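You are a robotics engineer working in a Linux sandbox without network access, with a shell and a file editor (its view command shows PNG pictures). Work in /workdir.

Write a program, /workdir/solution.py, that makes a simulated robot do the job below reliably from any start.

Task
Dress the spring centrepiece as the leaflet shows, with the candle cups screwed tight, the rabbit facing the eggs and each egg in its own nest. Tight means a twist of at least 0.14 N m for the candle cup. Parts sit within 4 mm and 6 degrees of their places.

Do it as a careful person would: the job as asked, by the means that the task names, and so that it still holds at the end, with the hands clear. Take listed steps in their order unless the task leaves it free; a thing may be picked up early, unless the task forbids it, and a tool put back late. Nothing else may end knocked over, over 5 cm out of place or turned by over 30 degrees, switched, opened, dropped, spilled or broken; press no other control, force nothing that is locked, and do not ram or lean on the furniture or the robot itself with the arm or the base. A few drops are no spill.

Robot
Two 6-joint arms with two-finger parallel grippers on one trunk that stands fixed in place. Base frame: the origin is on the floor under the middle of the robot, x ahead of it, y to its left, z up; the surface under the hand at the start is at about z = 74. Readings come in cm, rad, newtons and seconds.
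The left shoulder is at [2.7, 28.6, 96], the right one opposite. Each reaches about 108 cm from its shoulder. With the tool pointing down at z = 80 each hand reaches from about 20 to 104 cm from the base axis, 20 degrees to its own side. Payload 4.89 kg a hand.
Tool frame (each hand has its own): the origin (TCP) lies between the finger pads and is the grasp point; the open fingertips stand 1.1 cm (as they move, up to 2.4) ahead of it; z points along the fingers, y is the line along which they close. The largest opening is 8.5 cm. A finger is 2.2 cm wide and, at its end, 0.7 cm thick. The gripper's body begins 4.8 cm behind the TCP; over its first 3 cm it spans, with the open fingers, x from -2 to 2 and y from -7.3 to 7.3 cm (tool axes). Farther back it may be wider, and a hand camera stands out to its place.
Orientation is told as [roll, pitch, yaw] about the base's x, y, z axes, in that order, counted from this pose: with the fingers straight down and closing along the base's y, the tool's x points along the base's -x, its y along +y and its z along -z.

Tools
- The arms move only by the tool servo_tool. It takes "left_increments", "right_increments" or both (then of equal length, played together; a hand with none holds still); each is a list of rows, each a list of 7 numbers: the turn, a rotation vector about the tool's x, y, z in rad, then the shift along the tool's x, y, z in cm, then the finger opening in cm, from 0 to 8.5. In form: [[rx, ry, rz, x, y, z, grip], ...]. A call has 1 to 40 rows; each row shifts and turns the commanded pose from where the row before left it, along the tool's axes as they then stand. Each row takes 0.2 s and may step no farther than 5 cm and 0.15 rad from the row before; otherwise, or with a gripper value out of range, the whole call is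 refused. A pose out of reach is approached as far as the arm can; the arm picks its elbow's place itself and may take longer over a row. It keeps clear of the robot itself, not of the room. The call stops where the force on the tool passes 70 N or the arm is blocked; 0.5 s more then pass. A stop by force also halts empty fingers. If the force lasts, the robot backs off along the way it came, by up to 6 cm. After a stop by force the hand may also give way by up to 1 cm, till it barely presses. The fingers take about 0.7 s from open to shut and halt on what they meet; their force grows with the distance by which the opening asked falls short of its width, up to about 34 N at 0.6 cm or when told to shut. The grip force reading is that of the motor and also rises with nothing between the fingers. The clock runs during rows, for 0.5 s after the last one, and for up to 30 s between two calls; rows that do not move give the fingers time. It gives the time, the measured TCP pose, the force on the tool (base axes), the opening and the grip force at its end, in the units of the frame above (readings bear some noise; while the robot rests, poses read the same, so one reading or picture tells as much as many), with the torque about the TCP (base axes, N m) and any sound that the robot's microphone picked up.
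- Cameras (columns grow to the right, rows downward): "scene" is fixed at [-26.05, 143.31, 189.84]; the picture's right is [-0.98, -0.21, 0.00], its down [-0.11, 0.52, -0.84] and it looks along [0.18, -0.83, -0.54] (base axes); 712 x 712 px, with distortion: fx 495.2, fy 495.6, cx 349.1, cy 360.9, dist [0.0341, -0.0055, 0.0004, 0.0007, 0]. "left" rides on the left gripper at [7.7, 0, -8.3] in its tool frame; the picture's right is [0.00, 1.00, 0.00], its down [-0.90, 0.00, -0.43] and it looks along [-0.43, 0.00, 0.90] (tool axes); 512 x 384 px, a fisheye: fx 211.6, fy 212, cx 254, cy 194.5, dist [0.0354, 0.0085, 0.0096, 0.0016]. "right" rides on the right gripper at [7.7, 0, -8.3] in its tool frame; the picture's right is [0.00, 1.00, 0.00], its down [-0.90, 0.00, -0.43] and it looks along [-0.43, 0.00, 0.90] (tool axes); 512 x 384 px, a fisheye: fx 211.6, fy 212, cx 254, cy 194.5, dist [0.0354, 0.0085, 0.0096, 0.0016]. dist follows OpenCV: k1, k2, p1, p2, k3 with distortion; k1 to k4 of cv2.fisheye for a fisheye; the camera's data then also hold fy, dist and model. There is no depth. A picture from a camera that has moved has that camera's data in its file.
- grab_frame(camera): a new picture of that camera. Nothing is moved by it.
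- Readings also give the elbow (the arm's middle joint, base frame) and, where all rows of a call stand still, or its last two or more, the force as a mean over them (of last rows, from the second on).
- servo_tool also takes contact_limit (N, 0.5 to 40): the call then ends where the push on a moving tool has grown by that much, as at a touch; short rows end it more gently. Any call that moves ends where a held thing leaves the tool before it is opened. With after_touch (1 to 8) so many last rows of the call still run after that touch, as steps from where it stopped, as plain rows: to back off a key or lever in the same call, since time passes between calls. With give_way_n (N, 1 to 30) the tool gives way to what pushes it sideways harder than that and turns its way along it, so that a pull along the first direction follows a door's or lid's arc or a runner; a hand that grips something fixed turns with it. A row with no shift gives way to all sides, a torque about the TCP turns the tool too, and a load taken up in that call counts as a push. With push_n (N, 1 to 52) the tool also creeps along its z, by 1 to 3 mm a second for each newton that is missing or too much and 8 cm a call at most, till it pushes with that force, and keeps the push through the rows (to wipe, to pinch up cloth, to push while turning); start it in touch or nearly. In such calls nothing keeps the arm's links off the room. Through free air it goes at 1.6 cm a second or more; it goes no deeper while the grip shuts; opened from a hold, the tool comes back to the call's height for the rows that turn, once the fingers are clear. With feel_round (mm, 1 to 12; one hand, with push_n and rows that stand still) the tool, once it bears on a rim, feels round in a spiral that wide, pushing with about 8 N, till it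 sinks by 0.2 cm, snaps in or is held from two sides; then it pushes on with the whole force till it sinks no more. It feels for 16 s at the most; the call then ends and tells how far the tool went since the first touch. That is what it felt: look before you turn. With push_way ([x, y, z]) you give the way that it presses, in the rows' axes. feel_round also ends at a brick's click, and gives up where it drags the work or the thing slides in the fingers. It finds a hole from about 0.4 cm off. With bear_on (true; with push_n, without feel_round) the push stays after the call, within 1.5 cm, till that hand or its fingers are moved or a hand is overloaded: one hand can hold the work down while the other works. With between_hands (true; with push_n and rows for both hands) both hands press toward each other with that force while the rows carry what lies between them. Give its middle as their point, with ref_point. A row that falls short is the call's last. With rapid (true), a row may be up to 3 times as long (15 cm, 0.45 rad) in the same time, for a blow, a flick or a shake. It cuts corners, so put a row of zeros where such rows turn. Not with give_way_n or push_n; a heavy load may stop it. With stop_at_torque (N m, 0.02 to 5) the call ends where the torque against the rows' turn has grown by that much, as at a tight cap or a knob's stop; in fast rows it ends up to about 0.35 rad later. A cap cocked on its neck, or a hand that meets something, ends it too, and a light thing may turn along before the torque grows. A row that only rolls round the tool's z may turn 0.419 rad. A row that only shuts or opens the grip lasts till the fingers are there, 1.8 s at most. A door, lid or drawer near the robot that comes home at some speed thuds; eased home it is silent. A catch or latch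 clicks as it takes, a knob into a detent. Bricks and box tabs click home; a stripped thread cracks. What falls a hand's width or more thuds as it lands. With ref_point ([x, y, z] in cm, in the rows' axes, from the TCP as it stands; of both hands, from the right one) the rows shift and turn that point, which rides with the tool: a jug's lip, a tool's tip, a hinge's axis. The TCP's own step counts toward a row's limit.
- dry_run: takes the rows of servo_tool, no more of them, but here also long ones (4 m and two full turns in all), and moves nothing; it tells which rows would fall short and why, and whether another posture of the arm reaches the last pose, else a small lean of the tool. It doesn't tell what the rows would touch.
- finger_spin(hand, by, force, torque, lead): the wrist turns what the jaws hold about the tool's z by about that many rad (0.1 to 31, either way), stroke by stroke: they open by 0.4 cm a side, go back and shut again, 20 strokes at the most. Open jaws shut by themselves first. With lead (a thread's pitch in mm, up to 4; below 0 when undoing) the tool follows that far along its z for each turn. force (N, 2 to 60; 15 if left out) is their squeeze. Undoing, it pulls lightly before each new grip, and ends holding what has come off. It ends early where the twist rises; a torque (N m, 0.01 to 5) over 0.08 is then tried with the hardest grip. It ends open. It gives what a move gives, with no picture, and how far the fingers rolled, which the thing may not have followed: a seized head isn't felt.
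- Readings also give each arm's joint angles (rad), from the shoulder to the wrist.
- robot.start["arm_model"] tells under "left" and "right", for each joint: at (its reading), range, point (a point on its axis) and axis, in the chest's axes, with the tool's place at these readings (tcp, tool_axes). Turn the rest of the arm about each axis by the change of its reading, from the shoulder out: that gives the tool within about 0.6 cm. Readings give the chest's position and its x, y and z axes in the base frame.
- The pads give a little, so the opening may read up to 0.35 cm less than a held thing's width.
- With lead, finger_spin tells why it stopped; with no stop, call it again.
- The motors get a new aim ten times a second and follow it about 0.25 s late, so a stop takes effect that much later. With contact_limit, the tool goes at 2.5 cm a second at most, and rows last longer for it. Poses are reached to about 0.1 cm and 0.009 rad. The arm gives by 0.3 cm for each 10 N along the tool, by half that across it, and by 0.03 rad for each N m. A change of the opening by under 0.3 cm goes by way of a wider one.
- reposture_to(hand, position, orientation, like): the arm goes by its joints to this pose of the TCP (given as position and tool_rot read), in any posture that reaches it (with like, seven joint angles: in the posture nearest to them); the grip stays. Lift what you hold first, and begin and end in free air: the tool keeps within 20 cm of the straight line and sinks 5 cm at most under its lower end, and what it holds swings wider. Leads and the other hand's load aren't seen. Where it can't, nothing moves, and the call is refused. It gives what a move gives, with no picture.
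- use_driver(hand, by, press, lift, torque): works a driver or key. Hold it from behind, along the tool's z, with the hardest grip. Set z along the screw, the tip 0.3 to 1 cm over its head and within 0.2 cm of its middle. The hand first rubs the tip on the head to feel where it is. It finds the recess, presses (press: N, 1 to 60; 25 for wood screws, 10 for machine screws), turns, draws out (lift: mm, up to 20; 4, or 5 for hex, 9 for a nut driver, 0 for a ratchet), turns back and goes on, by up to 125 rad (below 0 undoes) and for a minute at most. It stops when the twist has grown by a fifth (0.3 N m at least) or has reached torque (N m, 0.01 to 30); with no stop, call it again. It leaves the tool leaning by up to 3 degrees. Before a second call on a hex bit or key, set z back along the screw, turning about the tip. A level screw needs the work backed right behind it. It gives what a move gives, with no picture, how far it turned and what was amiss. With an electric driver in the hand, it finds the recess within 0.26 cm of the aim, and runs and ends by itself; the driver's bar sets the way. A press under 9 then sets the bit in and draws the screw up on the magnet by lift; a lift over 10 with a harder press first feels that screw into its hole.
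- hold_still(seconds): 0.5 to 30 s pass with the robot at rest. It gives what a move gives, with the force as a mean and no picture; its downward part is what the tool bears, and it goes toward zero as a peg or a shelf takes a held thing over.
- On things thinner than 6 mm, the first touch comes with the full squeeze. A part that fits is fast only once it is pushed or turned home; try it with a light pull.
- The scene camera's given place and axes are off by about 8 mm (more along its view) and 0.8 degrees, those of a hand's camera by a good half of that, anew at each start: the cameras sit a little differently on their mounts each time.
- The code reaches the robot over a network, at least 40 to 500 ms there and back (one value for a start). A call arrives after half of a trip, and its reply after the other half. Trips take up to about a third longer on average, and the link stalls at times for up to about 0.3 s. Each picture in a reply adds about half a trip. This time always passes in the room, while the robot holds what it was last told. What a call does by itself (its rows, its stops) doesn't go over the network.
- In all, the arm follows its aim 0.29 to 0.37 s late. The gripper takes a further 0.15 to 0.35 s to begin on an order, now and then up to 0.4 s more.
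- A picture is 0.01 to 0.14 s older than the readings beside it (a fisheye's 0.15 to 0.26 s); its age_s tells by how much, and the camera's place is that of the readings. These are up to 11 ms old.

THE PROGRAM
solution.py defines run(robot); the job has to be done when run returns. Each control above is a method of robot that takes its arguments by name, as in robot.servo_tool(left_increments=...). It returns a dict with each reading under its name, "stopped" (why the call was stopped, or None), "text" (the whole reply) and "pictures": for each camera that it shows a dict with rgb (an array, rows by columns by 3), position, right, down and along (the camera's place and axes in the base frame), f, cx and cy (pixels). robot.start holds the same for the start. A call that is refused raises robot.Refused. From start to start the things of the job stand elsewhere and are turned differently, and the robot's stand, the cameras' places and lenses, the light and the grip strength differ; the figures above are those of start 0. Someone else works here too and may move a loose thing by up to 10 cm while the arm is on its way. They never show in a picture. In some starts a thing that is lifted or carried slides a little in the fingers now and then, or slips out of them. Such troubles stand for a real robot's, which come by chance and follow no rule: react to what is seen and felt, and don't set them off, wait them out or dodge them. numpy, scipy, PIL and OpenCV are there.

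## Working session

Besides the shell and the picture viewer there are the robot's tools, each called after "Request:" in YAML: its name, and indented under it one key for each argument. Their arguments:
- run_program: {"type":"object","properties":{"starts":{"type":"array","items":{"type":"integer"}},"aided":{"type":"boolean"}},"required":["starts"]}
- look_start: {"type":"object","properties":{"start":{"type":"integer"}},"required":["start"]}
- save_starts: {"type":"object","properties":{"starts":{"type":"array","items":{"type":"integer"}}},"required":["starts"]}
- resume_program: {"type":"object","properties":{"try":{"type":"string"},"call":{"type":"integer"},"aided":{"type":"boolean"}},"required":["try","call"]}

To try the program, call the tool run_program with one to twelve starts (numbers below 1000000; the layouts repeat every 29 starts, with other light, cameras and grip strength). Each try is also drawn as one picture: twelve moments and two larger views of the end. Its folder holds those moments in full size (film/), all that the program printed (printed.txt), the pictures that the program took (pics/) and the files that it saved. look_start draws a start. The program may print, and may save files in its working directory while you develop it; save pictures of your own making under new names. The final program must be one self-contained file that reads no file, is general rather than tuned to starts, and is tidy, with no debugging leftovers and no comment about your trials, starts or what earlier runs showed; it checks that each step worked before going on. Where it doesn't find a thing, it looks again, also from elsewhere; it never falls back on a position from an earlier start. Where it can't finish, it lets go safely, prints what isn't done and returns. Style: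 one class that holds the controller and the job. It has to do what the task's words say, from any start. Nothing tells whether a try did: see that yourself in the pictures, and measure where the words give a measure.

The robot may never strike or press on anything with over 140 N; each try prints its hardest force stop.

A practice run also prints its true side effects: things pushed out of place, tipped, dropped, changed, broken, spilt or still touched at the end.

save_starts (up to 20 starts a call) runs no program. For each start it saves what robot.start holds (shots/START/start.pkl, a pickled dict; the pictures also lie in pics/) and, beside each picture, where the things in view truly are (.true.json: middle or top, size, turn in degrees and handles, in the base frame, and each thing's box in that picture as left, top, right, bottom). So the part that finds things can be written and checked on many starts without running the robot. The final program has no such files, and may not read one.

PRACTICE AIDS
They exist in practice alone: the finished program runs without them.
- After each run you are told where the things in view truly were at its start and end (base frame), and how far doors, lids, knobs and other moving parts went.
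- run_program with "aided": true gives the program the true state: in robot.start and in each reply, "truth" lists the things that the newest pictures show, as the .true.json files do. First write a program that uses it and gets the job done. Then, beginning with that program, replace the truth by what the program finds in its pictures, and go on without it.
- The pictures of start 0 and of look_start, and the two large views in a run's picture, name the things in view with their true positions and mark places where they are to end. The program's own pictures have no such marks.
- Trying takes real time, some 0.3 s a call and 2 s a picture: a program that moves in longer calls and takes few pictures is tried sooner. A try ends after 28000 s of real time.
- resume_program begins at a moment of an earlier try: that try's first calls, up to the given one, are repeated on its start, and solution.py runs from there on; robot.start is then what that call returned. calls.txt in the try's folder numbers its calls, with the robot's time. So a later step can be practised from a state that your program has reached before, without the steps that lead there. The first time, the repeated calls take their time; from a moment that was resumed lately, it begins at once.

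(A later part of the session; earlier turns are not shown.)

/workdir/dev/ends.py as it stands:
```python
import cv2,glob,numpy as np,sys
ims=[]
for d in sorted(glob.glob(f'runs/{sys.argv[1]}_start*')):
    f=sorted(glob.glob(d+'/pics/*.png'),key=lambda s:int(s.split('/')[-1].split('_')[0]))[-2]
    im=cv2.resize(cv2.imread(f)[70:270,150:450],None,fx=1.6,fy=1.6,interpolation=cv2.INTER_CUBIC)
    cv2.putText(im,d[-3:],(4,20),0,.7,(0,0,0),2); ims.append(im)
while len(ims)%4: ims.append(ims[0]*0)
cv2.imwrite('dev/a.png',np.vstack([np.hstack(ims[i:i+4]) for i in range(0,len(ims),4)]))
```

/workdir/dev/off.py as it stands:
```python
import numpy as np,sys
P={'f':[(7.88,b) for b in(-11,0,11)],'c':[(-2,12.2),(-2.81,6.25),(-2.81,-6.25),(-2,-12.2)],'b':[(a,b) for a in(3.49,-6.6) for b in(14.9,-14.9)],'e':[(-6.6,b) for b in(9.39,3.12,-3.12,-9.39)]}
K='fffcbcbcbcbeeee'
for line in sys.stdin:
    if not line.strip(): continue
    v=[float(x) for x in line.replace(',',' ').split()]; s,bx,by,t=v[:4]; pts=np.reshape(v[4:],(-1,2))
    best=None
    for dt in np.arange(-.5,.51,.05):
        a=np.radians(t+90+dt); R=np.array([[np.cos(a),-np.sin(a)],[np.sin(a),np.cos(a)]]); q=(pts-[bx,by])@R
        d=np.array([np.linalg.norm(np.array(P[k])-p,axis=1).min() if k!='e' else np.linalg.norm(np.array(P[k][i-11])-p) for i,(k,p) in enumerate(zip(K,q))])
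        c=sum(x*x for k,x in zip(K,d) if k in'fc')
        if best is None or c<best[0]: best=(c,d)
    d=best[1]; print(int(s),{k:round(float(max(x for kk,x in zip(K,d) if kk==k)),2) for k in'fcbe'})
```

```bash
cd /workdir && python dev/off.py <<'E'
236 64.2 -16.4 -88 71.7 -5.1 72.4 -27.1 72.1 -16.1 61.9 -4.2 57.9 -31.4 61.2 -10.3 57.1 -1.7 61.6 -22.8 67.4 -1.3 62.8 -28.4 68.2 -31.1 57.4 -7.2 57.6 -13.4 57.8 -19.7 57.9 -26.0
237 76.4 -13.5 -91 84.0 -24.7 84.3 -13.7 84.6 -2.7 74.7 -1.2 69.5 -28.2 73.8 -7.2 80.3 1.4 73.5 -19.7 79.7 -28.6 74.0 -25.6 70.1 1.6 70.2 -3.9 69.8 -10.1 69.8 -16.4 69.6 -22.7
238 77.7 -12.6 -95 84.6 -24.2 85.6 -13.3 86.4 -2.3 76.7 -0.3 72.3 2.7 75.3 -6.2 82.3 2.0 74.4 -18.7 69.9 -27.0 74.8 -24.7 80.0 -27.7 71.7 -2.6 71.2 -9.1 70.9 -15.2 70.3 -21.5
239 69.7 -7.6 -90 77.6 -18.6 77.7 -7.7 77.6 3.4 67.0 -1.4 73.3 7.3 67.8 4.6 63.0 -22.4 67.0 -13.8 63.2 7.3 67.7 -19.8 73.2 -22.5 63.3 1.8 63.3 -4.4 63.1 -10.6 63.1 -17.0
240 64.0 -1.4 -87 72.5 -11.9 71.8 -0.9 71.2 10.1 61.3 10.7 56.5 13.1 60.9 4.7 58.3 -16.6 61.6 -7.8 68.3 -16.0 62.7 -13.6 66.6 13.8 56.8 7.7 57.2 1.4 57.7 -4.9 57.8 -11.0
241 60.8 -6.7 -90 68.7 -6.7 68.7 -17.6 68.7 4.4 58.7 5.6 53.9 -21.6 58.0 -0.4 54.2 8.4 57.9 -12.9 64.3 -21.6 58.8 -18.8 64.2 8.2 53.9 2.7 54.1 -3.5 54.1 -9.7 54.2 -16.0
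242 73.9 -1.6 -87 82.4 -12.2 81.8 -1.3 81.2 9.7 71.2 10.4 78.2 -16.3 70.8 4.5 66.5 12.9 71.4 -7.9 76.8 13.5 72.5 -13.9 67.9 -17.0 67.0 7.5 67.2 1.1 67.6 -5.2 67.7 -11.3
243 71.5 2.3 -88 79.7 -8.5 79.4 2.5 79.1 13.5 69.1 14.5 74.6 17.3 68.6 8.5 64.4 17.0 68.9 -4.0 75.4 -12.5 69.9 -9.9 65.6 -12.7 64.5 11.5 64.9 5.3 65.1 -1.0 65.2 -7.2
244 68.7 -1.0 -93 76.0 -12.3 76.7 -1.4 77.1 9.6 67.4 11.2 73.1 13.9 66.2 5.4 62.9 14.3 65.7 -7.0 61.4 -15.6 66.1 -13.0 71.5 -16.0 62.6 8.6 62.2 2.5 62.2 -3.8 61.6 -9.9
245 72.3 -8.0 -94 79.4 -19.5 80.1 -8.6 80.9 2.4 71.2 4.3 76.8 6.6 70.0 -1.6 74.7 -23.1 69.1 -14.0 64.6 -22.4 69.4 -20.0 66.8 7.3 66.4 1.9 65.8 -4.4 65.4 -10.7 65.0 -16.9
246 68.1 -17.2 -94 75.2 -28.7 76.0 -17.7 76.8 -6.7 67.3 -4.9 70.6 -32.2 65.8 -10.8 60.6 -31.7 64.9 -23.1 72.6 -2.5 65.2 -29.2 62.6 -1.9 62.3 -7.3 61.7 -13.7 61.4 -19.8 61.0 -26.1
247 69.1 -8.4 -88 77.3 -19.2 77.0 -8.2 76.7 2.8 66.7 3.7 72.3 6.7 66.1 -2.2 73.0 -23.2 66.5 -14.7 62.8 -23.5 67.3 -20.7 62.1 6.3 62.3 0.8 62.4 -5.5 62.5 -11.8 62.8 -17.9
248 61.8 3.1 -91 69.5 -8.1 69.7 2.9 70.0 13.9 60.1 15.3 65.6 17.9 59.2 9.4 54.9 -11.7 58.9 -3.2 65.2 -12.0 59.6 -9.0 55.6 18.1 55.4 12.6 55.2 6.4 55.2 0.1 55.0 -6.1
249 65.3 -17.5 -88 73.7 -28.1 73.1 -17.2 72.7 -6.1 62.8 -5.3 69.6 -32.4 62.3 -11.4 68.4 -2.4 62.8 -23.8 58.3 -2.7 63.8 -29.7 59.3 -32.6 58.5 -8.5 58.5 -14.6 58.8 -20.9 59.2 -27.1
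250 60.7 -2.0 -90 68.6 -13.0 68.6 -2.0 68.6 9.0 58.7 10.2 64.2 12.9 57.9 4.3 54.3 -16.9 57.9 -8.2 64.2 -16.8 58.8 -14.2 54.3 13.1 54.1 7.6 53.9 1.0 54.3 -5.2 54.0 -11.3
251 76.9 -11.3 -91 84.8 -22.3 84.9 -0.4 84.8 -11.4 75.0 0.9 70.4 3.7 74.1 -5.0 70.2 -26.1 74.0 -17.4 80.5 -26.4 74.8 -23.4 80.6 3.6 70.4 -1.8 70.4 -8.0 70.3 -14.5 70.3 -20.6
252 67.2 -7.6 -90 75.0 -18.6 75.0 -7.7 75.1 3.4 65.2 4.5 70.6 -22.5 64.4 -1.3 60.5 -22.5 64.3 -13.8 60.6 7.3 65.2 -19.8 70.9 7.4 60.7 2.0 60.4 -4.4 60.5 -10.7 60.7 -16.8
E
python dev/ends.py '0[34][90]' ; ls -d runs/0[34][90]_start* | wc -l
python - <<'E'
import cv2,glob,numpy as np
ims=[]
for d in sorted(glob.glob('/workdir/runs/039_start*')+glob.glob('/workdir/runs/040_start*')):
    f=sorted(glob.glob(d+'/pics/*.png'),key=lambda s:int(s.split('/')[-1].split('_')[0]))[-2]
    im=cv2.resize(cv2.imread(f)[70:270,150:450],None,fx=1.3,fy=1.3,interpolation=cv2.INTER_CUBIC)
    cv2.putText(im,d[-3:],(4,20),0,.7,(0,0,0),2); ims.append(im)
while len(ims)%5: ims.append(ims[0]*0)
cv2.imwrite('/workdir/dev/a.png',np.vstack([np.hstack(ims[i:i+5]) for i in range(0,len(ims),5)]))
E
cmp solution.py dev/final_038.py && echo same; head -30 solution.py; grep -n -i "start [0-9]\|earlier run\|trial run\|debug\|todo" solution.py
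```

```text
236 {'f': 0.06, 'c': 0.31, 'b': 0.25, 'e': 0.15}
237 {'f': 0.04, 'c': 0.09, 'b': 0.23, 'e': 0.16}
238 {'f': 0.09, 'c': 0.11, 'b': 0.08, 'e': 0.21}
239 {'f': 0.14, 'c': 0.13, 'b': 0.1, 'e': 0.2}
240 {'f': 0.08, 'c': 0.1, 'b': 0.12, 'e': 0.23}
241 {'f': 0.09, 'c': 0.13, 'b': 0.33, 'e': 0.28}
242 {'f': 0.1, 'c': 0.12, 'b': 0.25, 'e': 0.2}
243 {'f': 0.03, 'c': 0.09, 'b': 0.29, 'e': 0.14}
244 {'f': 0.13, 'c': 0.16, 'b': 0.26, 'e': 0.25}
245 {'f': 0.07, 'c': 0.07, 'b': 0.05, 'e': 0.14}
246 {'f': 0.13, 'c': 0.27, 'b': 0.26, 'e': 0.2}
247 {'f': 0.04, 'c': 0.13, 'b': 0.15, 'e': 0.14}
248 {'f': 0.09, 'c': 0.12, 'b': 0.27, 'e': 0.08}
249 {'f': 0.08, 'c': 0.1, 'b': 0.3, 'e': 0.22}
250 {'f': 0.03, 'c': 0.09, 'b': 0.3, 'e': 0.23}
251 {'f': 0.13, 'c': 0.13, 'b': 0.29, 'e': 0.14}
252 {'f': 0.11, 'c': 0.12, 'b': 0.19, 'e': 0.22}
29
same
"""Dress the spring centrepiece as its leaflet shows.

Both hand cameras are calibrated on the ringed holes of the moss bed. Every part is found by fitting its outline to
the pictures, taken with a grasp that is planned for reach and clearance, looked at in the fingers, set down by
touch and looked at once more in its place. Lengths are in cm, angles in rad, forces in N.
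"""
import itertools
from types import SimpleNamespace as Record

import cv2
import numpy as np
from numpy.linalg import inv
from scipy.optimize import least_squares, linear_sum_assignment
from scipy.spatial import ConvexHull, cKDTree
from scipy.spatial.distance import cdist
from scipy.spatial.transform import Rotation

UP = np.array([0.0, 0.0, 1.0])
DOWN = np.diag([-1.0, 1.0, -1.0])
HANDS = ("left", "right")
SIDE = {"left": 1, "right": -1}
OTHER = {"left": "right", "right": "left"}


# ---------------------------------------------------------------- geometry

def unit(v):
    v = np.asarray(v, float)
    return v / (np.linalg.norm(v, axis=-1, keepdims=True) + 1e-12)
```

View /workdir/dev/a.png

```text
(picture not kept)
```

View /workdir/runs/040_start252/film.png

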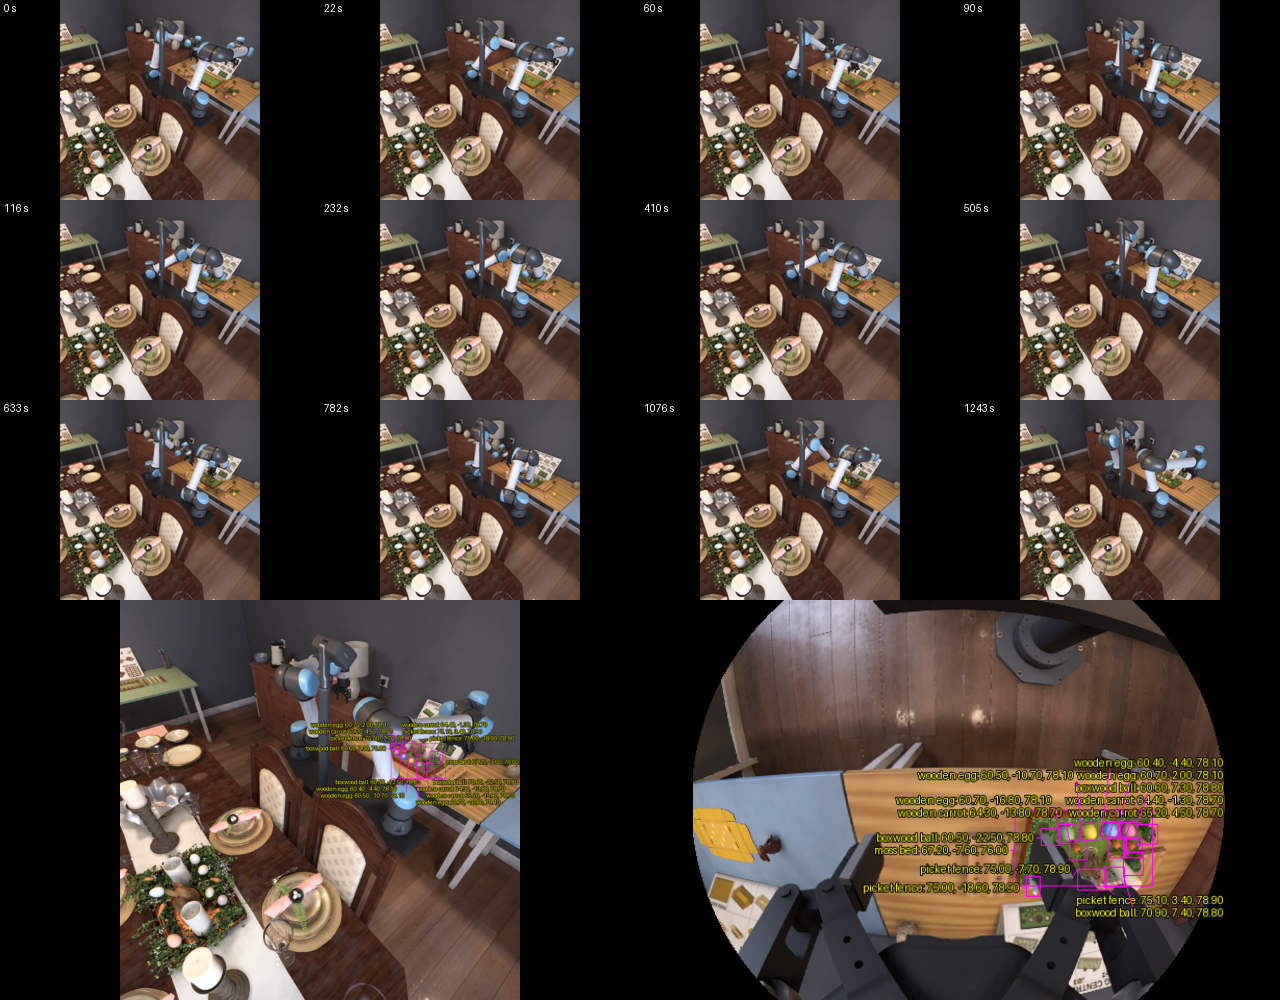

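```bash
cd /workdir && cmp solution.py dev/final_038.py && python -m py_compile solution.py && echo "same file, compiles"; cat runs/0{38,39,40}_start*/printed.txt | sort | uniq -c
```

```text
same file, compiles
     29 The centrepiece is dressed.
      1 Trouble: the boxwood ball slipped out of the fingers.
      2 Trouble: the fingers missed the blue egg.
      1 Trouble: the fingers missed the candle cup.
      1 Trouble: the fingers missed the tall candle.
```

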